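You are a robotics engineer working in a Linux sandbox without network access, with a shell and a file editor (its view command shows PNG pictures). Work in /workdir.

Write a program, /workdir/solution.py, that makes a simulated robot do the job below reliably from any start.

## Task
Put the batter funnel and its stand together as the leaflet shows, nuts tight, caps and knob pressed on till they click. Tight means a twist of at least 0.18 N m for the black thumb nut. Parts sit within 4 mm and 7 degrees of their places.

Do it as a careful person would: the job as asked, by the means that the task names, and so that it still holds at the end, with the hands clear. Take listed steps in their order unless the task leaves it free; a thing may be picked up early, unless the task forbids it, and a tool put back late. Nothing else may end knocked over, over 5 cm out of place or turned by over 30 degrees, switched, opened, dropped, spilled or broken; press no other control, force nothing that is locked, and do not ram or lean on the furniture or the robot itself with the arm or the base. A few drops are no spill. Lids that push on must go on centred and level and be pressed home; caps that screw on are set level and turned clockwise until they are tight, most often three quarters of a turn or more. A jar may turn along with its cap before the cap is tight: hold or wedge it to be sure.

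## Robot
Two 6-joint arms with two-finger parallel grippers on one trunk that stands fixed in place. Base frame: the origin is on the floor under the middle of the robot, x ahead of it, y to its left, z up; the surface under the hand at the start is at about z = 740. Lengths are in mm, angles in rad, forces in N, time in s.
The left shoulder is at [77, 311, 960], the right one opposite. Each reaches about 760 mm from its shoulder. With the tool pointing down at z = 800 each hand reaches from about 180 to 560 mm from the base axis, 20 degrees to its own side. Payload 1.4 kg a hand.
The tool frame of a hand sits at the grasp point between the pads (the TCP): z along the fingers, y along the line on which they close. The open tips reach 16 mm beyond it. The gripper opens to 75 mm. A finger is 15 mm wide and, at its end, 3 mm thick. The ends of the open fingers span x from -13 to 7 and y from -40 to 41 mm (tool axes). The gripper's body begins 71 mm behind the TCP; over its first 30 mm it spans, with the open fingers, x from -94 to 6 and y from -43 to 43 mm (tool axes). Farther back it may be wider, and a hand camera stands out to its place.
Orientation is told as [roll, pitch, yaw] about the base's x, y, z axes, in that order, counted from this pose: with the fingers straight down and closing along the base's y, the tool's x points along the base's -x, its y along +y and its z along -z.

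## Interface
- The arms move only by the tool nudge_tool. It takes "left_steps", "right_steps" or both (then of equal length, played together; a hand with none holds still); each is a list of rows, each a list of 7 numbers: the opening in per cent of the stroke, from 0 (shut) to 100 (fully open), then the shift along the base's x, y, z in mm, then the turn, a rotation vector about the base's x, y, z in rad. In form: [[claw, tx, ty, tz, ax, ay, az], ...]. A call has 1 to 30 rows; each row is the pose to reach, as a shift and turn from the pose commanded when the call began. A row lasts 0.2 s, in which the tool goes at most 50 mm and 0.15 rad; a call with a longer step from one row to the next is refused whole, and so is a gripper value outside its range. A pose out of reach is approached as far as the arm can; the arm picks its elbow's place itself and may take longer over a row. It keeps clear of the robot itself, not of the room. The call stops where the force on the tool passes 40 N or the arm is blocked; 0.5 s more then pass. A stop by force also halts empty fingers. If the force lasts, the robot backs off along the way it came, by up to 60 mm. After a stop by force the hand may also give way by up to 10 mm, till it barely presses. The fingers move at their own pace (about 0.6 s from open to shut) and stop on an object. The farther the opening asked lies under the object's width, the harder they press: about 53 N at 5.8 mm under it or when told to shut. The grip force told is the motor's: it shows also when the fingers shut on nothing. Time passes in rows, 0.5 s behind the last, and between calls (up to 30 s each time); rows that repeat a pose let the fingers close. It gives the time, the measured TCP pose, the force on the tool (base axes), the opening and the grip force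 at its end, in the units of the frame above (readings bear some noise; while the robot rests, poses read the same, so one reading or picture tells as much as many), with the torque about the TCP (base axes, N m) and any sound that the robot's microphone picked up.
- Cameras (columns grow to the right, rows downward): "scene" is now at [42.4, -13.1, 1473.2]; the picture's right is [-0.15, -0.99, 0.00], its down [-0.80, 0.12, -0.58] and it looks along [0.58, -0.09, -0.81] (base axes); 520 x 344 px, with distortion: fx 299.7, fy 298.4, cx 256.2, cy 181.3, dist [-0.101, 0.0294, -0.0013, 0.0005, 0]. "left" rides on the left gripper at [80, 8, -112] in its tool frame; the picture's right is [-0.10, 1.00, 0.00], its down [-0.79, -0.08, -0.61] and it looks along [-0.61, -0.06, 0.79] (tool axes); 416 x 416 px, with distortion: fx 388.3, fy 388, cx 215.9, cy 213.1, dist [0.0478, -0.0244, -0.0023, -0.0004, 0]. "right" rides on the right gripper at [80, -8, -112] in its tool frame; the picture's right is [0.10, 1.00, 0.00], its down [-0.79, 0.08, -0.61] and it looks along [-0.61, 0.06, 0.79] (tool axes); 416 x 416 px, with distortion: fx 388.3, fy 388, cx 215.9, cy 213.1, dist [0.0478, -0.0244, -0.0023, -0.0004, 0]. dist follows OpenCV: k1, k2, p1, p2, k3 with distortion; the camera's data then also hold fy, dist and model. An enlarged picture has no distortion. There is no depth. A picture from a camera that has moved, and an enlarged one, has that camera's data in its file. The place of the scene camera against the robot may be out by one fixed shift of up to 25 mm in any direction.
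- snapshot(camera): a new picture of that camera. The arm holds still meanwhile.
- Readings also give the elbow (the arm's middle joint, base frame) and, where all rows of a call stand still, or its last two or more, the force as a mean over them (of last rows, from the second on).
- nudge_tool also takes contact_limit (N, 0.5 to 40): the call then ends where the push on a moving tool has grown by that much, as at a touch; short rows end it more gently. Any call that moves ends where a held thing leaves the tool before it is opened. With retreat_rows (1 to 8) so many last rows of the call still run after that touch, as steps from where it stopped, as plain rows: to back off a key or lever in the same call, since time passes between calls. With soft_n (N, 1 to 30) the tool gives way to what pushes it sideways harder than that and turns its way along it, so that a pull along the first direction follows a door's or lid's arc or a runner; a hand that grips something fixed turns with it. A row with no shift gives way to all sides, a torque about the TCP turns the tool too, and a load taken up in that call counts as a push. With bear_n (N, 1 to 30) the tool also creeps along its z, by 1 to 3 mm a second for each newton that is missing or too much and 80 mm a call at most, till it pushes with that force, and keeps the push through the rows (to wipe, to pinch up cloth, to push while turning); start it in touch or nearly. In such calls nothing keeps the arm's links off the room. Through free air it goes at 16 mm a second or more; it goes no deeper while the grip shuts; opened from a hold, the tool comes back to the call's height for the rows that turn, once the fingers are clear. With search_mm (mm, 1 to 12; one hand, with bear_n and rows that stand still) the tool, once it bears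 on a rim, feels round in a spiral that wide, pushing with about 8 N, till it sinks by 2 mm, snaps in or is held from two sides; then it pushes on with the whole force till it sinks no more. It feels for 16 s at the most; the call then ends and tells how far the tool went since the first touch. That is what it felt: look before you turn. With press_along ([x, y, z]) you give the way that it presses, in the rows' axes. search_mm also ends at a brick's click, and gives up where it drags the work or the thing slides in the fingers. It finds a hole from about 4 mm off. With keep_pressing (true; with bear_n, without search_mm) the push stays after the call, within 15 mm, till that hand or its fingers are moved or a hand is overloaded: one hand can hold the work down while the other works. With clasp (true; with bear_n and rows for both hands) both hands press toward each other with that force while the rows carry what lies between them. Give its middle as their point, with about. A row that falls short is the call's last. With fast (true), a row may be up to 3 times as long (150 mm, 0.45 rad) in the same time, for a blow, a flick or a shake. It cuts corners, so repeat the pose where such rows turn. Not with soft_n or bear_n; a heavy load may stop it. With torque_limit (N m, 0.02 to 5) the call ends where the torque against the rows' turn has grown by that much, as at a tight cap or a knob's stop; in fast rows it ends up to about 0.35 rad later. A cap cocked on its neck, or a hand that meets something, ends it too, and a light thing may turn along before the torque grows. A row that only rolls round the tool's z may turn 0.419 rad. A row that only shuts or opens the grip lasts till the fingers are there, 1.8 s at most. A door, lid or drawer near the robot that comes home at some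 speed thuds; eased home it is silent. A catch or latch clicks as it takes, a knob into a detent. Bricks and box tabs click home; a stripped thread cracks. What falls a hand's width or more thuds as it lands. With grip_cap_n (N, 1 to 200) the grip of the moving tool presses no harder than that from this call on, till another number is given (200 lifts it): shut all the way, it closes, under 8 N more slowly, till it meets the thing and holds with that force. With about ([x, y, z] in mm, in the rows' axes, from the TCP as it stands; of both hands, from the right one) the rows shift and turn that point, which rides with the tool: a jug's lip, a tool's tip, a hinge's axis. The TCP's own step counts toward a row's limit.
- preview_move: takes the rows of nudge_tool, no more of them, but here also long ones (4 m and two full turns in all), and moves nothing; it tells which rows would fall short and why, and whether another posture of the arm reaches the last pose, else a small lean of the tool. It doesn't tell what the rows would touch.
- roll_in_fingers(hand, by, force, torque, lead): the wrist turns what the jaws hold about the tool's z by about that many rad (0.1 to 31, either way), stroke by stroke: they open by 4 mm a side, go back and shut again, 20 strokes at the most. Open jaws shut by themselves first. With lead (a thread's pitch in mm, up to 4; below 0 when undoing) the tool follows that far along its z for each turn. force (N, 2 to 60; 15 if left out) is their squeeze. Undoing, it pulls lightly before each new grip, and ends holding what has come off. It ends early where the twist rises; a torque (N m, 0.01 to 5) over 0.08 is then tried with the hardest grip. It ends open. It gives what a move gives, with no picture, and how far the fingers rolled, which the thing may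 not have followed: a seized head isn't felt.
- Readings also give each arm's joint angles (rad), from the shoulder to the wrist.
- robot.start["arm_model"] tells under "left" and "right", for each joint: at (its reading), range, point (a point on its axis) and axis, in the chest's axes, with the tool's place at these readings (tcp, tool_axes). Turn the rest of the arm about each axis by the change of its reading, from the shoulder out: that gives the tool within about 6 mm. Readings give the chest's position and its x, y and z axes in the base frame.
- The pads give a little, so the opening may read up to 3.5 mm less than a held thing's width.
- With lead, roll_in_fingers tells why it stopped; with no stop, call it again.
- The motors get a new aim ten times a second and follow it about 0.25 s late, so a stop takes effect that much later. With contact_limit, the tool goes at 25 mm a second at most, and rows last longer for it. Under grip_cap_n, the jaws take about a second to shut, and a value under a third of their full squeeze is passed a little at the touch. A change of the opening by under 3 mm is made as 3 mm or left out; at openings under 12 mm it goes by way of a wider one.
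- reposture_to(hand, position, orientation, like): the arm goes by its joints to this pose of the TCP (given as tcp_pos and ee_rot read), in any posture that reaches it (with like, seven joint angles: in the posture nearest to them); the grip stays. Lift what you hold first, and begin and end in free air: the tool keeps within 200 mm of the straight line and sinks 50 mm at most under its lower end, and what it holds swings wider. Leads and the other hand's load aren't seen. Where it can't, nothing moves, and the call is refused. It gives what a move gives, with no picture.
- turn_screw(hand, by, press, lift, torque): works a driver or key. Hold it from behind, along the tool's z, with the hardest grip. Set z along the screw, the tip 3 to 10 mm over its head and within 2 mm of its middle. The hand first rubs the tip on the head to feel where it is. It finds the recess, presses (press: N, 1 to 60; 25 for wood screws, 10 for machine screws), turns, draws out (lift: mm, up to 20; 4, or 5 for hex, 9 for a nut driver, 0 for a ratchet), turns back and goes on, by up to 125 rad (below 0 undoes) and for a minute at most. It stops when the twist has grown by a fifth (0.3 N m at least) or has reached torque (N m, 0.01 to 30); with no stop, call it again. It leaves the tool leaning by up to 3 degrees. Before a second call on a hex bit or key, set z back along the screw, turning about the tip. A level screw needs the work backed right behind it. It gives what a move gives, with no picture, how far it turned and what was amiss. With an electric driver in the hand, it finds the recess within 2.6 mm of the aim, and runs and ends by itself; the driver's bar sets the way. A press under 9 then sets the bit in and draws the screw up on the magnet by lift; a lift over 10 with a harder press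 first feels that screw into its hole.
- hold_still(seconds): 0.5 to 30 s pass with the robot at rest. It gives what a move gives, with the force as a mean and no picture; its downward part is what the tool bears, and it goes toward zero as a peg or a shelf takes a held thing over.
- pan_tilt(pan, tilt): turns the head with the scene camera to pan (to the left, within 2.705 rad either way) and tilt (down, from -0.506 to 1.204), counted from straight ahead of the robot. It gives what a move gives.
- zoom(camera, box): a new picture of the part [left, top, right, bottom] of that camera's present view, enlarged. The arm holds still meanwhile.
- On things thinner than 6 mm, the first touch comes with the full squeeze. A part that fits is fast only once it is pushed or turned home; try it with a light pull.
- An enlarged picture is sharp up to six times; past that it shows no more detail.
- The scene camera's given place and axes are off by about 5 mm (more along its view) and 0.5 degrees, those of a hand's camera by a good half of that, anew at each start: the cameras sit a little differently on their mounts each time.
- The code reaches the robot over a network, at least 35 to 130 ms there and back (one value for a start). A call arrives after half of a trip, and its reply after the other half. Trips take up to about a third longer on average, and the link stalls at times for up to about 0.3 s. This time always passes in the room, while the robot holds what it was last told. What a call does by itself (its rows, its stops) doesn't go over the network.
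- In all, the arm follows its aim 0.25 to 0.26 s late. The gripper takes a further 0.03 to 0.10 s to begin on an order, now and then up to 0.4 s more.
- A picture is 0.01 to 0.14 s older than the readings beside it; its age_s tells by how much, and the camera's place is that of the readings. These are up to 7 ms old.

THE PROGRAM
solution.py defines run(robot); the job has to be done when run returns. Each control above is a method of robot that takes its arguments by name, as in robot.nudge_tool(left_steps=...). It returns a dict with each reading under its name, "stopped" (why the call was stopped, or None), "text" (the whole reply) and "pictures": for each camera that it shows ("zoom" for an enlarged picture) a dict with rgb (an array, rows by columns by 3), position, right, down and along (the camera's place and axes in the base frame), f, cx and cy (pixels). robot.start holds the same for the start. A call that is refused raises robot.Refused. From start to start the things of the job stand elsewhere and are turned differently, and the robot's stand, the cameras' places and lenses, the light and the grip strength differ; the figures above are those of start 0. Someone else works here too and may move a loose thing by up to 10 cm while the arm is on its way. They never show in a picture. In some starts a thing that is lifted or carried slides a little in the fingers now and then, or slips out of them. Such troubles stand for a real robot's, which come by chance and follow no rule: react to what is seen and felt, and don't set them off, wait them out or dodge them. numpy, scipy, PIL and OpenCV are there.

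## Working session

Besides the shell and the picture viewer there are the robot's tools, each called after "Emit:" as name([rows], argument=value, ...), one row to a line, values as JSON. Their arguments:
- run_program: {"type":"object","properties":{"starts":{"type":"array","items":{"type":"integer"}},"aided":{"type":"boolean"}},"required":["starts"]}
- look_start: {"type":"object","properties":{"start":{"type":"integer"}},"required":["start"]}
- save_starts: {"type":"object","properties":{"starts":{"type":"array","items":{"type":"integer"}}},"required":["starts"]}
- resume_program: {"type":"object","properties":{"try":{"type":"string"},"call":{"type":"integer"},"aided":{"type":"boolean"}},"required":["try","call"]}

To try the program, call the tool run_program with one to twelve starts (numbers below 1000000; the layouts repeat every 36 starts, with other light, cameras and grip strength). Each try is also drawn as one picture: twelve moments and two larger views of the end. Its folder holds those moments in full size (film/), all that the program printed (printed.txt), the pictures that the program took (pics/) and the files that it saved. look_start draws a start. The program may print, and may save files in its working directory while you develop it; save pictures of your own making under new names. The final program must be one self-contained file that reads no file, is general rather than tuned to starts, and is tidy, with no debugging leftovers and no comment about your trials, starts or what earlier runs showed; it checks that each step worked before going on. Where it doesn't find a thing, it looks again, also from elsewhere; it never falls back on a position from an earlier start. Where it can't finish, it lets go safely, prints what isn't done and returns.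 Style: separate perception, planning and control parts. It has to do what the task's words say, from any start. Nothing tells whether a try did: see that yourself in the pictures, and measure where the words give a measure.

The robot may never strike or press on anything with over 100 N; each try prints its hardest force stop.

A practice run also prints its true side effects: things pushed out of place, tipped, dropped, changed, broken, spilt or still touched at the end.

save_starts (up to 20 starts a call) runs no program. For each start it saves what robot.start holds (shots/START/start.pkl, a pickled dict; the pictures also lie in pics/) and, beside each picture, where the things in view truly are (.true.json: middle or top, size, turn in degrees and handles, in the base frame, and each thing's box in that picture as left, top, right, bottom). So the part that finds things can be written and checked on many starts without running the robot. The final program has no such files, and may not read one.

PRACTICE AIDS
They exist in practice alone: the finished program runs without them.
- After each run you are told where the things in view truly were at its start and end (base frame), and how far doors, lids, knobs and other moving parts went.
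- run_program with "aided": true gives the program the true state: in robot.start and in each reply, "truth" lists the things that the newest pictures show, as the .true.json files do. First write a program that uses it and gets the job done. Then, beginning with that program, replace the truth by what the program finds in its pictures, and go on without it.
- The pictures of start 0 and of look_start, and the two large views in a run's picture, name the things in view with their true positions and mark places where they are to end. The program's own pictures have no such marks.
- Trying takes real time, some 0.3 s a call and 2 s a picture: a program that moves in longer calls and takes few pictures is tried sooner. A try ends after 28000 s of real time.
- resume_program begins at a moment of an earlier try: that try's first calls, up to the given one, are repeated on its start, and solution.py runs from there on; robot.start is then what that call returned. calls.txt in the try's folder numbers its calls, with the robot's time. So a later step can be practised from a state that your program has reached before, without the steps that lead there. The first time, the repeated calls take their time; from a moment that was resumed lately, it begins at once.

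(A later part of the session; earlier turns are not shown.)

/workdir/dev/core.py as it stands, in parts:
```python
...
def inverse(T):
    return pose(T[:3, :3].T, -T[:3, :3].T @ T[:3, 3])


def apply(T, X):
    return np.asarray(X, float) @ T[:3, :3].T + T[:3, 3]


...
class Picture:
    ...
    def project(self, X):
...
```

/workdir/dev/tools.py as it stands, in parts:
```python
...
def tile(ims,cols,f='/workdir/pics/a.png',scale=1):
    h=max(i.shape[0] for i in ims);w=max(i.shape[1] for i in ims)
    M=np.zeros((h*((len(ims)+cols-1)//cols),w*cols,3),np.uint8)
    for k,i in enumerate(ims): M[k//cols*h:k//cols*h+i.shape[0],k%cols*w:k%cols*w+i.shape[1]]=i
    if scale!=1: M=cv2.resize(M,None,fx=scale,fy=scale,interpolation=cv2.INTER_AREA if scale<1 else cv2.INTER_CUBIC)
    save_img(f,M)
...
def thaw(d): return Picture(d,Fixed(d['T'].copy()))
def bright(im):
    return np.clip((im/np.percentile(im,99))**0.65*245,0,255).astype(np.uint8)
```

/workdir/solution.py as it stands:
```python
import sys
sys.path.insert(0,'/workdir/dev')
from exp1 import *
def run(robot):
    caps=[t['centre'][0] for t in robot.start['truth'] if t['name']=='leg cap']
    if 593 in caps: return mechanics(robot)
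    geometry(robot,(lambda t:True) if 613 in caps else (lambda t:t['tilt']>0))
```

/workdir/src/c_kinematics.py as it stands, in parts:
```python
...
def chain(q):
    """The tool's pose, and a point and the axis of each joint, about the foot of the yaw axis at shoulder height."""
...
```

```bash
cd /workdir; cat src/h_control.py dev/exp1.py dev/tools.py build.py
```

```text
# ======================================================================================
# Control: the robot, its hands and cameras
# ======================================================================================

ARM_FOOT = {"left": np.array([60.0, 300.0, 0.0]), "right": np.array([60.0, -300.0, 0.0])}
JOINT_FRICTION = np.array([4.5, 13.0, 14.0, 11.0, 8.0, 7.0]) / 1000
JOINT_STIFFNESS = np.array([80.0, 80.0, 80.0, 10.0, 10.0, 10.0])


def camera_pose(data):
    U, _, V = np.linalg.svd(np.array([data["right"], data["down"], data["along"]]).T)
    return pose(U @ V, data["position"])


class Hand:
    """One arm with its gripper and camera. Its moves are told as true poses of the tool in the world."""

    def __init__(self, rig, side):
        self.rig, self.side = rig, side
        self.foot = ARM_FOOT[side] + rig.reply["chest position"]
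        self.tool = ArmErrors(rig.belief, rig.base, self.foot, self.joints_read())
        self.lens = rig.reply["pictures"][side]
        self.mounts = [inverse(self.pose_read()) @ camera_pose(self.lens)]
        self.camera = Frame(rig.belief, self.mounts[0], spread(2.5, 0.005), self.tool)
        self.aim = self.tool.q
        self.slack = np.array([-JOINT_FRICTION, JOINT_FRICTION])
        self.opening = 75.0

    def pose_read(self):
        reply = self.rig.reply
        return pose(Rotation.from_euler("xyz", reply[self.side + "_ee_rot"]).as_matrix() @ FINGERS_DOWN,
                    reply[self.side + "_tcp_pos"])

    def joints_read(self):
        return solve_joints(moved(self.pose_read(), -self.foot))

    @property
    def T(self):
        return self.tool.T

    @property
    def width(self):
        return self.rig.reply[self.side + "_grip_width"]

    def picture(self, box=None):
        data = self.rig.photograph(self.side, box)
        seen = camera_pose(data)
        if len(self.mounts) < 6:
            self.mounts.append(inverse(self.pose_read()) @ seen)
        mount = pose(Rotation.from_matrix([m[:3, :3] for m in self.mounts]).mean().as_matrix(),
                     np.mean(self.mounts, 0)[:3, 3])
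        self.tool.read(solve_joints(moved(seen @ inverse(mount), -self.foot)))
        return Picture(data, self.camera)

    def play(self, aims, step=46.0, **options):
        """Send the motors through these aims, in rows of at most this length."""
        rows, last = [], self.aim
        for q in aims:
            count = int(np.ceil(travel(last, q) / step + 1e-6))
            rows += [last + (q - last) * (k + 1) / count for k in range(count)]
            last = q
        for first in range(0, len(rows), 30):
            start, batch = chain(self.aim)[0], rows[first:first + 30]
            steps = [[self.opening / 0.75, *(T[:3, 3] - start[:3, 3]), *rotvec(T[:3, :3] @ start[:3, :3].T)]
                     for T in (chain(q)[0] for q in batch)]
            reply = self.rig.call("nudge_tool", **{self.side + "_steps": np.array(steps).tolist()}, **options)
            self.aim = self.tool.q if reply["stopped"] else batch[-1]
            if reply["stopped"]:
                break
        return reply

    def follow(self, path, step=46.0, **options):
        """Go through these motor angles, leading each joint by its friction."""
        aims, last, lead = [], self.tool.q, self.aim - self.tool.q
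        for q in path:
            lead = np.where(q - last > 0.0006, self.slack[1], np.where(q - last < -0.0006, self.slack[0], lead))
            aims.append(q + lead)
            last = q
        return self.play(aims, step, **options)


class Rig:
    """The robot: its latest readings, the belief about it, its head and hands."""

    def __init__(self, robot):
        self.robot, self.reply = robot, robot.start
        self.belief = Belief()
        self.base = Frame(self.belief, np.eye(4), np.zeros((6, 6)))
        self.head = Frame(self.belief, np.eye(4), np.zeros((6, 6)), self.base)
        self.lens = robot.start["pictures"]["scene"]
        self.hands = {side: Hand(self, side) for side in ARM_FOOT}

    def call(self, name, **arguments):
        self.reply = getattr(self.robot, name)(**arguments)
        for hand in self.hands.values():
            hand.tool.read(hand.joints_read())
        return self.reply

    def photograph(self, camera, box=None):
        if box is None:
            return self.robot.snapshot(camera=camera)["pictures"][camera]
        return self.robot.zoom(camera=camera, box=[int(v) for v in box])["pictures"]["zoom"]

    def turn_head(self, pan, tilt):
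        self.call("pan_tilt", pan=float(pan), tilt=float(tilt))
        data = self.photograph("scene")
        self.head.reset(self.base.T @ camera_pose(data), spread(14.0, 0.01), self.base)
        return Picture(data, self.head)

    def picture(self, box=None):
        return Picture(self.photograph("scene", box), self.head)
from tools import *
def setup(robot,ncal=5):
    rig=Rig(robot); B=rig.belief
    ring=[t for t in robot.start['truth'] if t['name']=='carrier ring'][0]['centre']
    rig.O=np.array([ring[0]+22,ring[1]-310,0.])
    rig.base.reset(pose(p=-rig.O),spread([2,2,2],[.001,.001,.002]))
    rig.plate=Body(B,PLATE,pose(p=[0,0,PLATE_Z]),np.zeros((6,6)))
    for s,sg in(('left',1),('right',-1)):
        h=rig.hands[s]
        h.fingers=[Body(B,Shape(hulls=[[(x,sg2*y,z) for x,y,z in box(-16,9,34,45,10,19)+box(-80,8,34,66,-72,-70)]]),np.eye(4),np.zeros((6,6)),h.tool) for sg2 in(1,-1)]
        h.fingers.append(Body(B,Shape(hulls=[box(-94,8,-50,50,-105,-69)]),np.eye(4),np.zeros((6,6)),h.tool))
        h.park=np.array([sg*0.75,0.0,1.62,1.23,0,0]); h.follow([h.park])
    pic=rig.turn_head(np.arctan2(rig.O[1],rig.O[0]),1.05)
    m=match(pic,[rig.plate]); print('scene',m.score,m.count,m.surprise,m.accept())
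    for s,sg in(('left',-1),('right',1)):
        h=rig.hands[s]; rng=np.random.default_rng(2); n=0
        while n<ncal:
            R=tool_axes(sg*rng.uniform(-.4,1.4),rng.uniform(-.2,.6))@rot([rng.uniform(-.3,.3),0,0])
            G=view_pose(h,R,[-10,0,770],rng.uniform(280,400)); q=h.tool.joints_for(G)
            if joint_room(q)<.08 or G[2,3]<(940 if n==0 else 880): continue
            n+=1; h.follow([q]); t=time.time()
            pic=h.picture(); m=match(pic,[rig.plate],h.fingers); before=h.T; m.accept()
            if m.score<.6: print(s,round(m.score,2),m.count,round(m.surprise,1),h.T[:3,3]-before[:3,3],rotvec(h.T[:3,:3]@before[:3,:3].T)*1e3,round(time.time()-t,1))
        up(h); h.follow([h.park])
    return rig
def view_pose(h,R,P,dist):
    cam=np.array(P)-R@unit([-.5,0,.87])*dist
    return pose(R,cam-R@h.camera.value[:3,3])
def high(q):
    q=q.copy(); q[1]=min(q[1],0.15); q[2]=1.5; q[3]=1.1; return q
def up(h):
    qs=[h.tool.joints_for(moved(h.T,[0,0,d])) for d in(30,60,90)]
    h.follow([q for q in qs if joint_room(q)>0]+[high(h.tool.q)])
def zoom_on(h,P,size):
    full=Picture(h.lens,h.camera); u=full.project(P); w=max(70,size*full.f[0]/full.depth(P))
    w=min(w,400);u=np.clip(u,w/2,full.size-w/2)
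    return h.picture(np.r_[u-w/2,u+w/2])
def geometry(robot,want):
    rig=setup(robot); out=[]
    T=robot.start['truth']; seen=set(); rng=np.random.default_rng(0)
    items=[(t['name'],np.array(t['centre'])-rig.O,max(t['size']),t) for t in T if want(t)]
    if want({'name':'extra','tilt':0}):
        items+=[('socket',np.array([-54,54,780.]),40,None),('peg',np.array([-98,-24,770.]),50,None),('knob',np.array([245-435,75,753.]),50,None),
        ('legtop',np.array([125,269,893.]),30,None),('legfoot',np.array([125,269,765.]),40,None),('rodtop',np.array([115,-155,885.]),60,None),('rodfoot',np.array([115,-155,772.]),45,None),('stud',np.array([-25,235,787.]),50,None)]
    for s in('left','right'):
        h=rig.hands[s]
        for name,P,size,t in items:
            if (P[1]>30)!=(s=='left') or (name in seen and not(t and t['tilt'])): continue
            seen.add(name)
            for pitch in(-.35,.15,.65):
                for k in range(400):
                    head=np.arctan2(*(P+rig.O-h.foot)[1::-1])+rng.uniform(-.7,.7)
                    G=view_pose(h,tool_axes(head,pitch+rng.uniform(-1,1)*k/800),P,(210 if size<100 else 280)+k*.3); q=h.tool.joints_for(G)
                    near=[np.linalg.norm(G[:2,3]-np.array(u['centre'][:2])+rig.O[:2]) for u in T if u['size'][2]>100]
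                    if joint_room(q)>.08 and G[2,3]>(840 if min(near)>110 else 935) and (G@h.camera.value)[2,3]>850: break
                else: print('none',name,pitch); continue
                up(h); h.follow([high(q),q]); h.play([h.aim])
                pic=zoom_on(h,P,size*1.45); out.append((name,P,t,freeze(pic)))
        up(h); h.follow([h.park])
    if want({'name':'extra','tilt':0}):
        L,R=rig.hands['left'],rig.hands['right']
        for op in(75,20):
          R.opening=op
          for roll,pitch in((0,.5),(1.5,.5),(-1.5,.5),(0.75,1.0)):
            G=pose(tool_axes(.7,pitch)@rot([0,0,roll]),[-80,-20,960]); q=R.tool.joints_for(G)
            if joint_room(q)<0: print('no',roll); continue
            R.follow([q]); c=apply(R.T,[-20,0,-40])
            q=L.tool.joints_for(view_pose(L,tool_axes(-1.2,.7),c,340)); print(joint_room(q))
            if joint_room(q)>0: L.follow([q])
            R.play([R.aim]*3)
            out.append(('hand',R.T,R.width,freeze(zoom_on(L,c,230))))
            full=Picture(rig.lens,rig.head); u=full.project(c); out.append(('hand',R.T,R.width,freeze(rig.picture(np.r_[u-[75,50],u+[75,50]]))))
          out.append(('own',R.T,R.width,freeze(R.picture())))
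    pickle.dump(out,open('geo.pkl','wb'))

def mechanics(robot):
    rig=setup(robot,4); h=rig.hands['right']; log=[]
    def note(tag,goal=None):
        r=rig.reply; log.append(dict(tag=tag,q=h.tool.q.copy(),aim=h.aim.copy(),T=h.T,F=np.array(r['right_wrist_force']),M=np.array(r['right_ft_torque']),stopped=r['stopped'],text=r['text'],goal=goal,t=r['time_s'],w=h.width))
    h.opening=0
    rng=np.random.default_rng(0)
    for pitch,P in((0,[-75,-60,766]),(.7,[40,-65,766])):
        G=pose(tool_axes(.5,pitch),P); up(h); h.follow([h.tool.joints_for(moved(G,[0,0,120])),h.tool.joints_for(moved(G,[0,0,70]))])
        for k in range(8):
            q=h.tool.joints_for(moved(G,[0,0,70]+rng.uniform(-1,1,3)*(6 if k%2 else 2)))
            h.follow([q]); note('fine0',q)
            for i in range(2):
                e=q-h.tool.q; h.play([h.aim+e]); note('fine%d'%(i+1),q)
        h.follow([h.tool.joints_for(moved(G,[0,0,z])) for z in(40,26)]); note('above')
        h.follow([h.tool.joints_for(moved(G,[0,0,z])) for z in range(24,-12,-2)],contact_limit=6); note('touch')
        h.play([h.aim]); note('still')
        for k in range(8):
            T=chain(h.aim)[0]; h.play([solve_joints(moved(T,[0,0,-4]))]*2); note('push')
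            if rig.reply['stopped']: break
        h.follow([h.tool.joints_for(moved(G,[0,0,z])) for z in(30,60)]); note('up')
        h.follow([h.tool.joints_for(moved(G,[0,0,22]))]); note('above')
        h.play([h.aim]*8,bear_n=15,press_along=[0,0,-1]); note('bear')
        h.play([h.aim]); note('still')
        h.follow([h.tool.joints_for(moved(G,[0,0,z])) for z in(50,80)]); note('up')
    pickle.dump(log,open('mech.pkl','wb'))
from core import *
import pickle, time, os
np.set_printoptions(precision=2,suppress=True,linewidth=200)
def overlay(pic,bodies,others=(),scale=1,px=5):
    im=cv2.resize(np.ascontiguousarray(pic.rgb),None,fx=scale,fy=scale,interpolation=cv2.INTER_CUBIC)
    for b in bodies:
        E=visible_edges(pic,b,list(bodies)+list(others),px/scale)
        for (x,y),f in zip((pic.project(apply(b.T,E[:,:3]))+.5)*scale-.5,E[:,9]):
            cv2.circle(im,(int(x*16),int(y*16)),11,(0,255,0) if f else (0,200,255),-1,cv2.LINE_AA,4)
    return im
def save_img(f,im): cv2.imwrite(f,np.ascontiguousarray(im[:,:,::-1]))
def tile(ims,cols,f='/workdir/pics/a.png',scale=1):
    h=max(i.shape[0] for i in ims);w=max(i.shape[1] for i in ims)
    M=np.zeros((h*((len(ims)+cols-1)//cols),w*cols,3),np.uint8)
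    for k,i in enumerate(ims): M[k//cols*h:k//cols*h+i.shape[0],k%cols*w:k%cols*w+i.shape[1]]=i
    if scale!=1: M=cv2.resize(M,None,fx=scale,fy=scale,interpolation=cv2.INTER_AREA if scale<1 else cv2.INTER_CUBIC)
    save_img(f,M)
class Fixed:
    def __init__(s,T,shape=None): s.T=T; s.shape=shape
def freeze(pic):
    return dict(rgb=pic.rgb,f=pic.f[0],fy=pic.f[1],cx=pic.centre[0],cy=pic.centre[1],dist=pic.dist,T=pic.camera.T)
def thaw(d): return Picture(d,Fixed(d['T'].copy()))
def bright(im):
    return np.clip((im/np.percentile(im,99))**0.65*245,0,255).astype(np.uint8)
import glob,sys
src='\n\n'.join(open(f).read().rstrip('\n')+'\n' for f in sorted(glob.glob('/workdir/src/*.py')))
open('/workdir/dev/core.py','w').write(src)
if 'final' in sys.argv: open('/workdir/solution.py','w').write(src)
print(len(src.splitlines()),'lines')
```

View /workdir/start0/pics/000_scene.png

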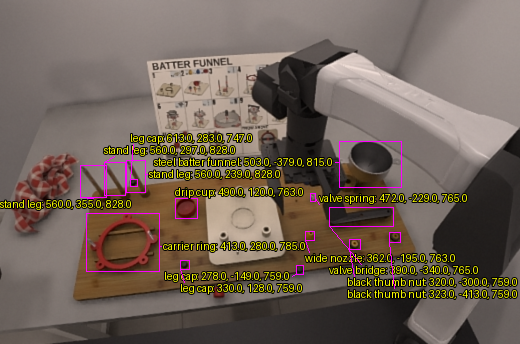

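```bash
cd /workdir; cat > dev/m1.py <<'E'
from tools import *
log=pickle.load(open('/workdir/runs/007_start6/mech.pkl','rb'))
for e in log:
    Ta=chain(e['aim'])[0]; Tq=chain(e['q'])[0]
    s=f"{e['tag']:6s} t={e['t']:.1f} aim-q={np.round((e['aim']-e['q'])*1e3,1)} "
    if e['goal'] is not None: s+=f"err={np.round((e['q']-e['goal'])*1e3,1)} xyz={np.round(Tq[:3,3]-chain(e['goal'])[0][:3,3],1)}"
    else: s+=f"z={e['T'][2,3]:.1f} dz={np.round(Ta[:3,3]-Tq[:3,3],1)} F={e['F']} {e['stopped']}"
    print(s)
for e in log:
    if e['tag'] in('touch','bear'): print(e['text'][:900]); print()
E
cd dev; python3 m1.py
```

```text
fine0  t=39.3 aim-q=[  6.   14.1 -14.    4.2  -1.4  -8.3] err=[ 1.2 -1.1 -0.   6.8 -6.6  1.3] xyz=[-0.9 -1.4  0.6]
fine1  t=40.1 aim-q=[ 6.9 11.4 -9.7 -0.4 -0.5 -6.7] err=[-0.9  2.7 -4.3  4.6 -0.9 -1.6] xyz=[ 0.2 -0.3  0.1]
fine2  t=40.9 aim-q=[ 5.  10.1 -7.  -1.   2.7 -4.3] err=[ 1.9  1.3 -2.7  0.6 -3.2 -2.4] xyz=[0.3 0.6 0.1]
fine0  t=41.7 aim-q=[  5.  -24.3  10.2   5.    4.2 -11. ] err=[-0.5 11.3  3.8  6.   3.8  4. ] xyz=[-3.6 -2.1 -4.3]
fine1  t=42.5 aim-q=[  4.9 -22.6   5.   -1.5   1.6 -10.3] err=[ 0.2 -1.7  5.2  6.5  2.6 -0.7] xyz=[-2.9 -1.3 -0.1]
fine2  t=43.3 aim-q=[  4.9 -20.6   0.7  -4.   -0.5  -6.7] err=[-0.1 -2.   4.3  2.5  2.1 -3.5] xyz=[-1.8 -0.6 -0. ]
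fine0  t=44.1 aim-q=[-8.5 13.8 -6.4 -8.5 -3.8  9.5] err=[ 4.  -0.8 -7.6 -2.5 -4.2 -2.5] xyz=[2.2 2.5 1.6]
fine1  t=44.9 aim-q=[-2.1 11.1 -0.4 -3.7 -3.9  6.6] err=[-6.5  2.7 -6.  -4.8  0.2  2.9] xyz=[ 3.8 -0.5  0. ]
fine2  t=45.7 aim-q=[ 1.2  7.6  6.1  1.3 -3.1  3.8] err=[-3.3  3.5 -6.5 -5.  -0.8  2.8] xyz=[ 3.3  0.4 -0.2]
fine0  t=46.5 aim-q=[ 3.7  9.3 -5.2 -7.8  6.9 -7.7] err=[ 0.8  3.7 -8.8 -3.2  1.1  0.7] xyz=[2.5 2.2 0.3]
fine1  t=47.3 aim-q=[ 3.6  5.9  3.6 -6.7  5.7 -4.1] err=[ 0.1  3.4 -8.9 -1.1  1.2 -3.6] xyz=[2.2 1.9 0.5]
fine2  t=48.1 aim-q=[ 3.2  2.5  4.2 -2.4  4.  -1.2] err=[ 0.4  3.4 -0.6 -4.3  1.7 -2.9] xyz=[ 0.4  0.9 -1.2]
fine0  t=48.9 aim-q=[ -3.4 -21.4   7.2   5.5  -4.6   4.4] err=[-1.1  8.4  6.8  5.5 -3.4  2.6] xyz=[-3.3 -3.5 -4. ]
fine1  t=49.6 aim-q=[ -1.3 -18.8   0.8   2.   -4.2   2.8] err=[-2.2 -2.6  6.5  3.5 -0.4  1.6] xyz=[-1.7 -2.3 -0.2]
fine2  t=50.5 aim-q=[ -2.6 -15.   -1.3  -1.2  -1.2   2.6] err=[ 1.3 -3.8  2.1  3.2 -3.   0.2] xyz=[-0.8 -0.6  1. ]
fine0  t=51.3 aim-q=[ 9.6 11.9  6.  -1.6  2.4 -8.5] err=[-5.1  1.1  8.  -9.4  5.6  1.5] xyz=[ 0.1 -1.1 -2.2]
fine1  t=52.1 aim-q=[ 6.3 10.4 -0.8  4.9 -0.4 -6.7] err=[ 3.3  1.5  6.8 -6.4  2.8 -1.8] xyz=[-1.8  0.9 -2. ]
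fine2  t=52.9 aim-q=[ 3.9  8.9 -7.2  8.8 -3.5 -5.7] err=[ 2.4  1.4  6.4 -3.9  3.  -1. ] xyz=[-2.   0.4 -1.8]
fine0  t=53.7 aim-q=[-4.8  7.2 -3.8 -4.5 -5.8  7.8] err=[  0.3   5.8 -10.2  -6.5  -2.2  -0.8] xyz=[ 3.7  2.2 -0.3]
fine1  t=54.5 aim-q=[-3.4  2.8  4.1  0.3 -5.9  8.9] err=[-1.4  4.5 -7.9 -4.7  0.1 -1.1] xyz=[ 3.   1.4 -0.2]
fine2  t=55.3 aim-q=[-2.1 -1.6  8.1  3.3 -4.6  2.1] err=[-1.3  4.4 -4.  -3.  -1.3  6.8] xyz=[ 1.8  0.  -0.9]
fine0  t=56.0 aim-q=[  8.3 -20.5   4.2   9.3   2.4  -8.2] err=[-3.8  7.5  9.8  1.7  5.6  1.2] xyz=[-3.6 -3.  -4.3]
fine1  t=56.8 aim-q=[  7.2 -16.5  -6.3   7.7  -2.1  -8.6] err=[ 1.1 -4.  10.4  1.7  4.5  0.4] xyz=[-3.5 -1.  -0.5]
fine2  t=57.6 aim-q=[  6.  -14.9  -2.7  -0.6  -6.1  -8.8] err=[ 1.2 -1.6 -3.6  8.2  4.   0.2] xyz=[-1.1  0.6  1.6]
above  t=58.8 aim-q=[ -5.8  29.4  24.1 -40.1  -8.   11.8] z=800.6 dz=[ -1.4  -5.7 -16.1] F=[-0.3  1.6  8.5] None
touch  t=60.7 aim-q=[0. 0. 0. 0. 0. 0.] z=802.0 dz=[0. 0. 0.] F=[ 0.2 -0.2  0.2] stopped in row 7 (right hand): the force on the tool changed by as much as was asked; the commanded pose now lies on the row's line, as far along as the tool got
still  t=61.5 aim-q=[ 1.3  0.3 -1.2  5.1 -1.6 -0.2] z=801.7 dz=[-0.8 -0.3  0.3] F=[0.1 0.3 0.9] None
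push   t=62.5 aim-q=[ 0.8  6.7  5.1  0.4 -0.9  0.2] z=801.2 dz=[-2.6 -1.6 -3.2] F=[1.1 0.9 2.6] None
push   t=63.5 aim-q=[  0.5  13.8   9.5 -11.2  -0.9   0.4] z=800.9 dz=[-2.6 -1.7 -6.9] F=[-0.4  0.1  4. ] None
push   t=64.5 aim-q=[  0.2  21.5  13.4 -22.7  -0.9   0.8] z=800.7 dz=[ -2.5  -1.8 -10.7] F=[1.1 1.6 7.1] None
push   t=65.5 aim-q=[ -0.2  30.5  15.9 -34.2  -0.9   1.2] z=800.7 dz=[ -2.2  -1.8 -14.7] F=[1.2 0.  8. ] None
push   t=66.5 aim-q=[ -0.1  37.9  19.8 -45.6  -0.9   1.1] z=800.4 dz=[ -2.3  -1.8 -18.4] F=[ 0.2 -0.4 10.6] None
push   t=67.5 aim-q=[  0.7  46.2  22.8 -56.7  -0.8   2.3] z=800.2 dz=[ -2.4  -1.6 -22.2] F=[-1.4 -0.4 11.2] None
push   t=68.5 aim-q=[ -0.9  53.3  26.4 -67.5  -0.9   0.9] z=799.7 dz=[ -2.2  -2.1 -25.7] F=[-0.6 -0.2 14.1] None
push   t=69.5 aim-q=[ -0.9  61.5  29.1 -78.4  -0.9   0.9] z=799.4 dz=[ -2.2  -2.1 -29.4] F=[-0.9 -0.1 15.9] None
up     t=70.7 aim-q=[ -3.6 -13.8 -17.1  24.   -9.1   4.6] z=824.6 dz=[ 3.3 -1.5  8.9] F=[ 0.2  0.5 -1.5] None
above  t=71.8 aim-q=[0. 0. 0. 0. 0. 0.] z=809.1 dz=[0. 0. 0.] F=[-0.1 -0.3  0.1] stopped in row 2 (right hand): the force on the tool passed its limit at 40 N (the readings are from after the stop); the commanded pose is now the measured one
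bear   t=74.0 aim-q=[ 0.4 -2.4 -2.2 11.5  0.6 -0.4] z=807.5 dz=[-1.5 -0.7  1.6] F=[-0.7  1.  13. ] None
still  t=74.8 aim-q=[ 0.4 -2.4 -2.2 11.5  0.6 -0.4] z=807.5 dz=[-1.5 -0.7  1.6] F=[ 0.1  0.  13.1] None
up     t=75.8 aim-q=[ -3.5 -64.3 -73.1 102.4   6.5   4.5] z=813.7 dz=[ 7.5  4.5 40.3] F=[ 1.8  1.1 -2.4] None
fine0  t=80.4 aim-q=[ -2.6 -90.7 -48.5 103.9   1.4   3.1] err=[ -1.9  77.7  34.5 -92.9   6.6   3.9] xyz=[ -3.6  -1.6 -33.8]
fine1  t=81.2 aim-q=[ -1.8 -67.4 -58.4 116.6  -2.1   0.6] err=[ -0.8 -23.3   9.9 -12.7   3.5   2.5] xyz=[1.6 0.9 8.7]
fine2  t=81.9 aim-q=[  0.2 -45.  -59.4 113.1  -6.   -3.1] err=[ -2.  -22.4   0.9   3.4   3.9   3.7] xyz=[1.6 0.3 9.2]
fine0  t=82.7 aim-q=[  2.7 -57.5 -43.4  92.1  -8.1  -8.1] err=[  1.8  70.5  29.4 -81.1   0.1   1.1] xyz=[ -3.4  -0.7 -31. ]
fine1  t=83.5 aim-q=[  4.5 -79.4 -51.6 102.4  -9.3  -8.1] err=[ -1.8  21.9   8.2 -10.3   1.2   0.1] xyz=[ -2.9  -2.1 -11.2]
fine2  t=84.3 aim-q=[  3.4 -76.5 -53.7 108.2  -7.9  -7.2] err=[ 1.1 -2.8  2.1 -5.7 -1.5 -1. ] xyz=[0.6 0.6 1.3]
fine0  t=85.1 aim-q=[ -3.6 -54.2 -34.5 106.9   6.3   4.5] err=[  -0.9   41.2   48.5 -117.9    1.7    2.5] xyz=[  1.1   0.2 -18.8]
fine1  t=85.9 aim-q=[ -1.3 -82.4 -65.8 116.2   1.3   2.9] err=[-2.2 28.1 31.3 -9.3  5.   1.7] xyz=[-12.   -5.9 -21.1]
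fine2  t=86.7 aim-q=[ -0.6 -71.5 -60.9 115.4  -3.6  -0.1] err=[ -0.8 -10.8  -4.9   0.8   4.9   3. ] xyz=[2.5 1.5 6.4]
fine0  t=87.7 aim-q=[  1.6 -59.8 -29.6 111.9  -8.4  -7.1] err=[-2.2 72.8 15.6  3.5  0.4  0.1] xyz=[-15.   -8.  -37.2]
fine1  t=88.4 aim-q=[ -0.1 -80.1 -44.3 107.3  -5.6  -6.8] err=[ 1.7 20.3 14.7  4.6 -2.7 -0.3] xyz=[ -8.3  -3.5 -14.3]
fine2  t=89.2 aim-q=[ -1.1 -72.5 -59.8 105.7  -1.5  -4.3] err=[ 1.  -7.6 15.5  1.6 -4.1 -2.5] xyz=[-4.4 -2.2 -1.9]
fine0  t=90.0 aim-q=[  6.5 -52.2 -25.2  92.   -2.4  -6.7] err=[ -2.   39.2  11.2 -81.    0.9  -0.3] xyz=[  7.3   2.6 -10.8]
fine1  t=90.8 aim-q=[  6.2 -85.  -41.7 114.7  -2.9  -5.4] err=[  0.3  32.8  16.5 -22.7   0.5  -1.3] xyz=[ -5.1  -2.1 -17. ]
fine2  t=91.6 aim-q=[  5.9 -81.2 -45.8 105.4  -4.5  -5. ] err=[ 0.3 -3.8  4.1  9.3  1.6 -0.4] xyz=[-2.9 -0.9 -0.8]
fine0  t=92.7 aim-q=[  3.9 -62.  -23.5  96.3  -1.6  -3.2] err=[   2.    75.    37.5 -107.3   -6.4   -1.8] xyz=[ -1.8  -0.9 -31.6]
fine1  t=93.5 aim-q=[  1.  -83.3 -57.2 111.    5.6  -3.5] err=[  2.9  21.3  33.7 -14.8  -7.2   0.3] xyz=[-11.   -5.1 -18.3]
fine2  t=94.3 aim-q=[  2.5 -70.9 -58.2 111.1   3.2  -2.2] err=[ -1.5 -12.4   1.   -0.1   2.4  -1.3] xyz=[1.2 0.3 5.2]
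fine0  t=95.1 aim-q=[ -5.7 -54.2 -27.4  95.6   3.6   5.7] err=[  1.2  67.2  13.4 -84.6   4.4   1.3] xyz=[  2.8   2.6 -23.5]
fine1  t=95.9 aim-q=[ -5.5 -80.8 -41.  104.7  -0.3   4.9] err=[-0.2 26.6 13.6 -9.1  3.9  0.8] xyz=[ -6.1  -2.3 -14.9]
fine2  t=96.7 aim-q=[ -5.1 -75.2 -52.3 107.6  -2.7   5.1] err=[-0.4 -5.6 11.3 -2.9  2.4 -0.2] xyz=[-2.6 -1.  -0.8]
fine0  t=97.5 aim-q=[ -4.2 -56.1 -42.8  98.8   4.2  10.9] err=[ -0.3  69.1  28.8 -87.8   3.8  -3.9] xyz=[ -1.8  -0.1 -29.1]
fine1  t=98.3 aim-q=[ -1.6 -75.8 -58.9 106.8  -0.8   6.7] err=[-2.7 19.7 16.  -8.   5.   4.1] xyz=[ -5.8  -3.3 -12.9]
fine2  t=99.1 aim-q=[ -3.1 -70.5 -62.9 112.6  -0.    5.3] err=[ 1.5 -5.2  4.1 -5.8 -0.8  1.4] xyz=[0.1 0.6 1.7]
above  t=100.3 aim-q=[  5.9 -30.6   0.2 103.1  -6.3  -6.4] z=783.1 dz=[-15.3  -5.    0.1] F=[-6.1 -3.5 12.2] None
touch  t=102.2 aim-q=[0. 0. 0. 0. 0. 0.] z=785.5 dz=[0. 0. 0.] F=[-0.3 -0.8  1.3] stopped in row 2 (right hand): the force on the tool changed by as much as was asked; the commanded pose now lies on the row's line, as far along as the tool got
still  t=103.0 aim-q=[-0.2 -0.1  0.2 -0.1  0.2  0.2] z=785.5 dz=[ 0.  -0.1 -0. ] F=[ 0.8  0.6 -0.5] None
push   t=103.9 aim-q=[  0.3  10.8   1.7 -12.5  -0.2  -0.2] z=785.2 dz=[-0.1  0.1 -3.7] F=[-0.2  1.2  1.8] None
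push   t=104.9 aim-q=[  0.6  18.3   1.2 -12.6  -1.8  -0.1] z=784.5 dz=[-1.1 -0.5 -7. ] F=[-1.2 -0.7  2.5] None
push   t=105.9 aim-q=[ -0.   25.5   1.4 -10.9  -0.8   0.8] z=784.0 dz=[ -2.6  -1.4 -10.6] F=[-2.2 -1.2  4.8] None
push   t=106.9 aim-q=[-0.2 27.7  1.8  7.6 -0.1  0.7] z=783.7 dz=[ -6.5  -3.2 -14.4] F=[-0.6 -1.5  4.2] None
push   t=107.9 aim-q=[ 1.3 27.7  4.4 29.1 -1.1  0.3] z=783.6 dz=[-11.5  -4.9 -18.4] F=[-1.4 -0.6  3.9] None
push   t=108.9 aim-q=[ 0.5 29.8  5.4 44.  -0.9  0.6] z=783.1 dz=[-14.7  -6.8 -22. ] F=[-1.8 -1.3  4.5] None
push   t=109.8 aim-q=[-1.  33.2  8.4 52.7  1.   1.1] z=782.9 dz=[-17.7  -8.7 -25.9] F=[-1.5 -1.2  5.2] None
push   t=110.8 aim-q=[-0.6 37.6  7.6 65.2  0.3  0.5] z=782.7 dz=[-20.4  -9.8 -29.7] F=[-2.7 -0.2  5.4] None
up     t=112.0 aim-q=[  7.  -17.  -10.9   7.8  -0.   -2.4] z=824.9 dz=[ 2.6  4.9 10.2] F=[ 2.2  1.4 -2.9] None
above  t=113.0 aim-q=[  4.3   9.7   9.1 -12.2  -7.   -8.2] z=785.0 dz=[-3.  -0.1 -5.5] F=[1.2 0.2 2.3] None
bear   t=115.2 aim-q=[  3.  -19.    7.   76.7  -7.3  -8.2] z=782.8 dz=[-14.   -6.   -3.6] F=[-5.6 -2.8 12.6] None
still  t=116.0 aim-q=[  2.3 -20.7   4.1  90.5  -5.3  -7.3] z=783.0 dz=[-15.2  -6.6  -3.8] F=[-5.2 -2.9 11.9] None
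up     t=117.2 aim-q=[ -1.1 -69.9 -43.5  91.3   0.1  -8. ] z=821.4 dz=[ 4.6  1.9 33.9] F=[-0.6 -0.2 -3.8] None
time_s: 60.7
left_tcp_pos: [273.2, 496.6, 1027.7]
left_ee_rot: [0.005, -0.284, 0.751]
left_wrist_force: [0.9, 1.0, -0.3]
left_ft_torque: [-0.06, -0.01, 0.01]
left_grip_width: 74.9
left_gripper_force: 0.0
left_joint angles: [-0.742, -0.01, 0.0, 1.635, 1.234, 1.578, 0.009]
left_elbow: [73.1, 312.1, 1223.9]
right_tcp_pos: [354.4, -87.1, 800.1]
right_ee_rot: [0.052, -0.002, 0.498]
right_wrist_force: [0.2, -0.2, 0.2]
right_ft_torque: [-0.01, 0.04, 0.01]
right_grip_width: 0.0
right_gripper_force: 35.6
right_joint angles: [0.59, 0.681, 0.0, 1.648, 0.806, 1.518, 0.094]
right_elbow: [215.0, -196.1, 1165.1]
right joints allow a turn about the tool's z of: [1.92, -2.269]
chest position: [-0.1, -0.0, 960.1]
chest axes: [[1.0, 0.0, 0.0], [0.0, 1.0, 0.0], [0.0, 0.0, 1.0]]
head pan, tilt: [-0.068, 1.051]
stopped in row 7 (right hand): the force on the tool changed by as much as was asked; the commanded

time_s: 74.0
left_tcp_pos: [273.3, 496.5, 1027.7]
left_ee_rot: [0.005, -0.284, 0.751]
left_wrist_force: [-0.2, 0.1, 0.0]
left_mean force: [-0.03, 0.04, -0.19]
left_ft_torque: [-0.02, -0.06, 0.05]
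left_grip_width: 74.9
left_gripper_force: 0.0
left_joint angles: [-0.742, -0.01, 0.0, 1.635, 1.234, 1.578, 0.009]
left_elbow: [73.1, 312.1, 1223.9]
right_tcp_pos: [365.2, -80.0, 805.8]
right_ee_rot: [0.054, -0.059, 0.503]
right_wrist_force: [-0.7, 1.0, 13.0]
right_mean force: [0.12, -0.04, 9.59]
right_ft_torque: [-0.11, -0.02, 0.0]
right_grip_width: 0.0
right_gripper_force: 0.5
right_joint angles: [0.592, 0.665, 0.0, 1.644, 0.77, 1.522, 0.091]
right_elbow: [212.1, -198.1, 1168.0]
right joints allow a turn about the tool's z of: [1.92, -2.269]
chest position: [-0.3, -0.0, 960.1]
chest axes: [[1.0, 0.0, 0.0002], [0.0, 1.0, 0.0], [-0.0002, 0.0, 1.0]]
head pan, tilt: [-0.068, 1.051]
stops so far: 1,

time_s: 102.2
left_tcp_pos: [273.4, 496.5, 1027.8]
left_ee_rot: [0.005, -0.284, 0.751]
left_wrist_force: [1.1, -0.3, -0.5]
left_ft_torque: [0.01, 0.0, 0.0]
left_grip_width: 74.9
left_gripper_force: 0.1
left_joint angles: [-0.742, -0.01, 0.0, 1.635, 1.234, 1.578, 0.009]
left_elbow: [73.1, 312.1, 1223.9]
right_tcp_pos: [487.7, -88.0, 787.2]
right_ee_rot: [0.031, -0.794, 0.506]
right_wrist_force: [-0.3, -0.8, 1.3]
right_ft_torque: [-0.02, -0.02, 0.02]
right_grip_width: 0.0
right_gripper_force: 0.1
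right_joint angles: [0.436, 0.609, 0.0, 2.053, -0.312, 1.489, -0.049]
right_elbow: [214.9, -227.9, 1177.0]
right joints allow a turn about the tool's z of: [2.094, -1.92]
chest position: [-0.1, -0.0, 960.1]
chest axes: [[1.0, 0.0, 0.0], [0.0, 1.0, 0.0], [0.0, 0.0, 1.0]]
head pan, tilt: [-0.068, 1.051]
stops so far: 1, the hardest at 40 N
stopped in row 2 (right hand): the force on the tool changed

time_s: 115.2
left_tcp_pos: [273.4, 496.5, 1027.8]
left_ee_rot: [0.005, -0.284, 0.751]
left_wrist_force: [-0.2, 0.3, 0.8]
left_mean force: [0.0, 0.1, 0.03]
left_ft_torque: [0.0, -0.01, -0.02]
left_grip_width: 74.9
left_gripper_force: 0.0
left_joint angles: [-0.742, -0.01, 0.0, 1.635, 1.234, 1.578, 0.009]
left_elbow: [73.1, 312.1, 1223.9]
right_tcp_pos: [484.2, -87.6, 784.4]
right_ee_rot: [0.035, -0.777, 0.508]
right_wrist_force: [-5.6, -2.8, 12.6]
right_mean force: [-5.19, -2.69, 10.6]
right_ft_torque: [-0.08, 0.13, 0.06]
right_grip_width: 0.0
right_gripper_force: 0.1
right_joint angles: [0.44, 0.611, 0.0, 2.051, -0.295, 1.489, -0.049]
right_elbow: [215.1, -226.9, 1176.0]
right joints allow a turn about the tool's z of: [2.094, -2.094]
chest position: [-0.3, -0.0, 960.1]
chest axes: [[1.0, 0.0, 0.0003], [0.0, 1.0, 0.0], [-0.0003, 0.0, 1.0]]
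head pan, tilt: [-0.068, 1.051]
stops so far: 1
```

```bash
cd /workdir
cd dev; cat > f1.py <<'E'
from tools import *
G=pickle.load(open('/workdir/runs/007_start0/geo.pkl','rb'))
ims=[]
for k in range(49,67):
    n,T,w,d=G[k]; im=bright(d['rgb']).copy(); print(k,n,w,im.shape)
    cv2.putText(im,str(k),(5,20),0,.7,(255,255,0),2); ims.append(im)
tile([i for i in ims if i.shape[0]==i.shape[1]],4,scale=1)
E
python3 f1.py
```

```text
49 hand 75.0 (416, 416, 3)
50 hand 75.0 (347, 520, 3)
51 hand 75.0 (416, 416, 3)
52 hand 75.0 (347, 520, 3)
53 hand 75.0 (416, 416, 3)
54 hand 75.0 (347, 520, 3)
55 hand 75.0 (416, 416, 3)
56 hand 75.0 (347, 520, 3)
57 own 75.0 (416, 416, 3)
58 hand 20.4 (416, 416, 3)
59 hand 20.4 (347, 520, 3)
60 hand 20.4 (416, 416, 3)
61 hand 20.4 (347, 520, 3)
62 hand 20.4 (416, 416, 3)
63 hand 20.4 (347, 520, 3)
64 hand 20.4 (416, 416, 3)
65 hand 20.4 (347, 520, 3)
66 own 20.4 (416, 416, 3)
```

View /workdir/pics/a.png

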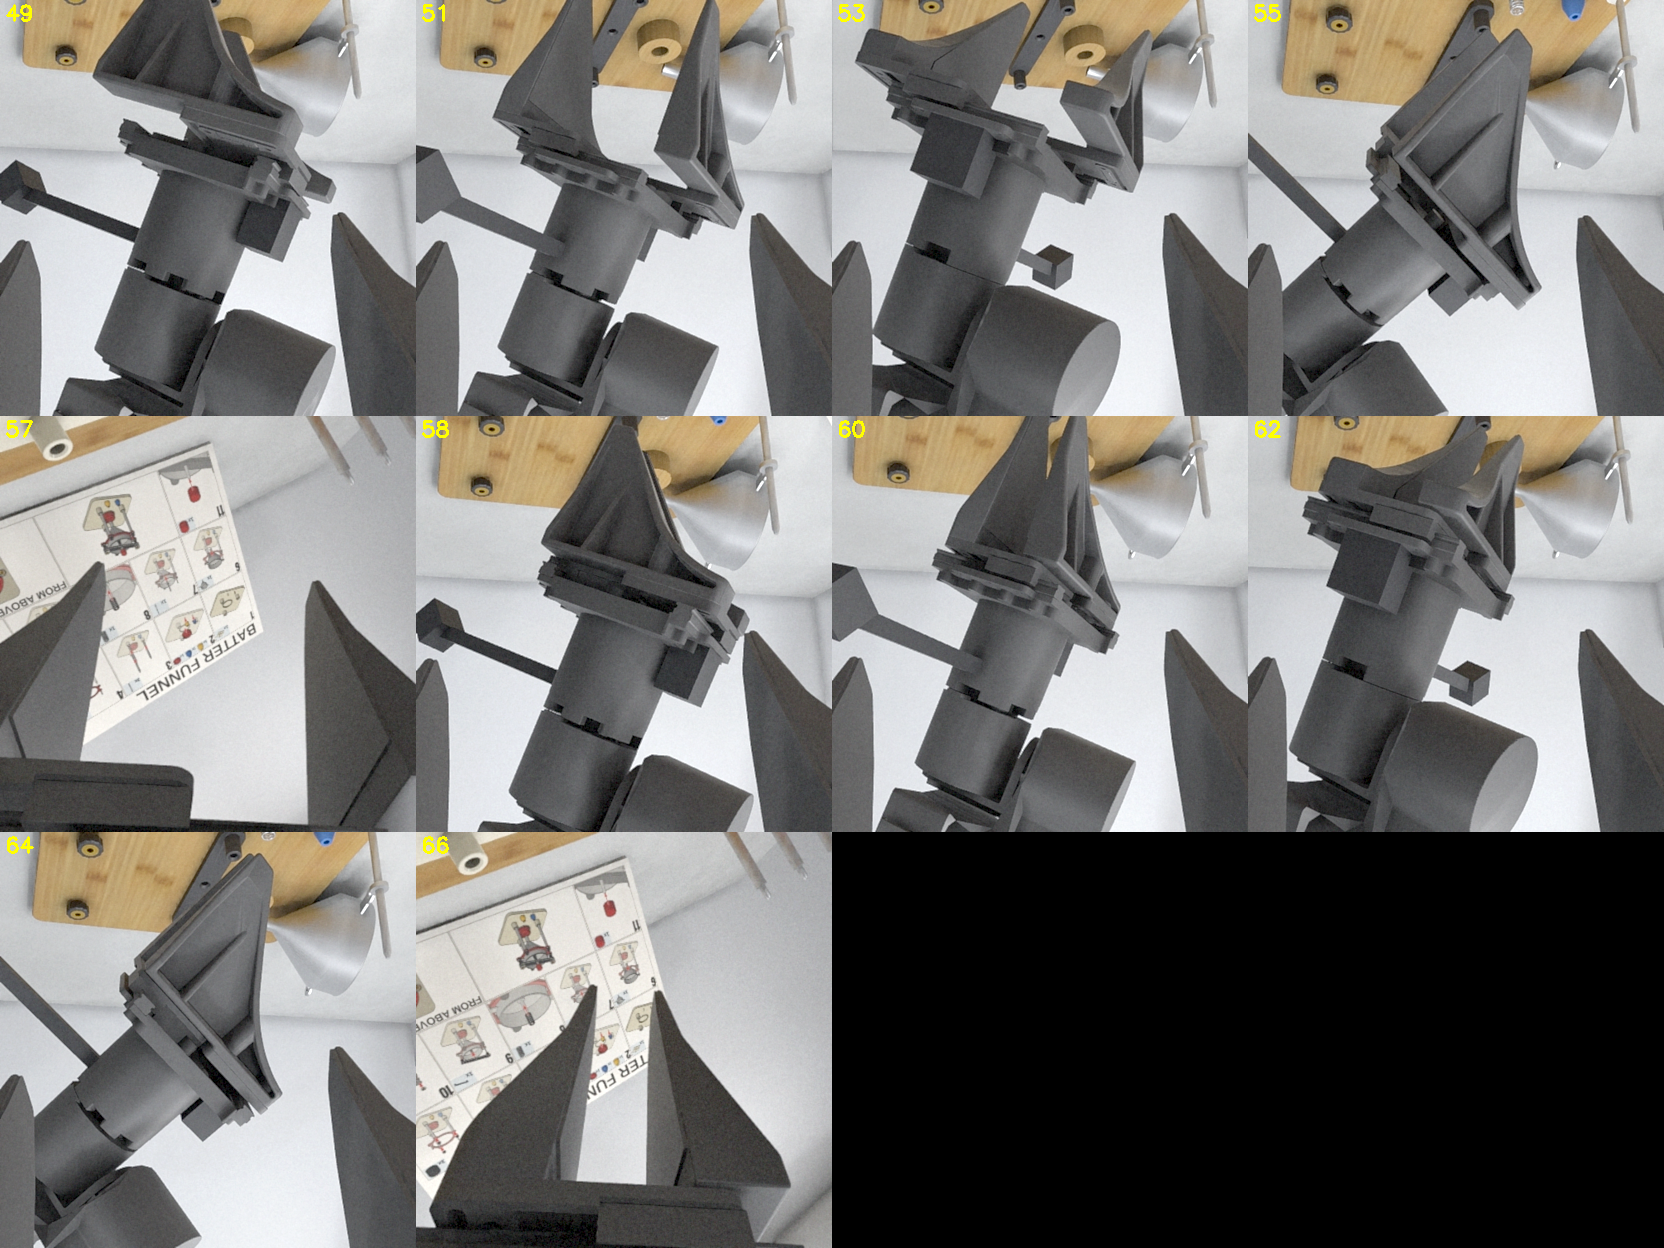

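```bash
cd /workdir/dev; cat > f2.py <<'E'
from tools import *
G=pickle.load(open('/workdir/runs/007_start0/geo.pkl','rb'))
def rect(k,plane,val,ra,rb,s=3):
    n,T,w,d=G[k]; p=thaw(d)
    A,Z=np.meshgrid(np.arange(ra[0],ra[1],1/s),np.arange(rb[0],rb[1],1/s))
    X=np.stack([A,A*0+val,Z],-1) if plane=='y' else np.stack([A*0+val,A,Z],-1)
    u=p.project(apply(T,X.reshape(-1,3))).reshape(A.shape+(2,)).astype(np.float32)
    im=cv2.remap(bright(p.rgb),u,None,cv2.INTER_LINEAR)
    for a in range(ra[0],ra[1],20):
        cv2.line(im,((a-ra[0])*s,0),((a-ra[0])*s,2000),(0,255,0) if a==0 else (0,120,255),1); cv2.putText(im,str(a),((a-ra[0])*s+2,12),0,.4,(255,0,0))
    for z in range(rb[0],rb[1],20):
        cv2.line(im,(0,(z-rb[0])*s),(2000,(z-rb[0])*s),(0,255,0) if z==0 else (0,120,255),1); cv2.putText(im,str(z),(2,(z-rb[0])*s-2),0,.4,(255,0,0))
    print(k,apply(inverse(T),p.T[:3,3]),w)
    return im
ims=[rect(64,'y',-12,(-120,100),(-220,40),2),rect(58,'y',-12,(-120,100),(-220,40),2),rect(55,'y',-40,(-120,100),(-220,40),2),rect(60,'x',0,(-100,100),(-220,40),2),rect(51,'x',0,(-100,100),(-220,40),2),rect(53,'x',-60,(-100,100),(-220,40),2)]
tile(ims,3)
E
python3 f2.py
```

```text
64 [ 52.88 329.33 -36.55] 20.4
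58 [-171.5   291.64 -119.79] 20.4
55 [ 52.58 328.55 -34.64] 75.0
60 [ 258.03  172.01 -125.75] 20.4
51 [ 257.23  173.6  -126.19] 75.0
53 [-319.85 -133.32 -129.02] 75.0
```

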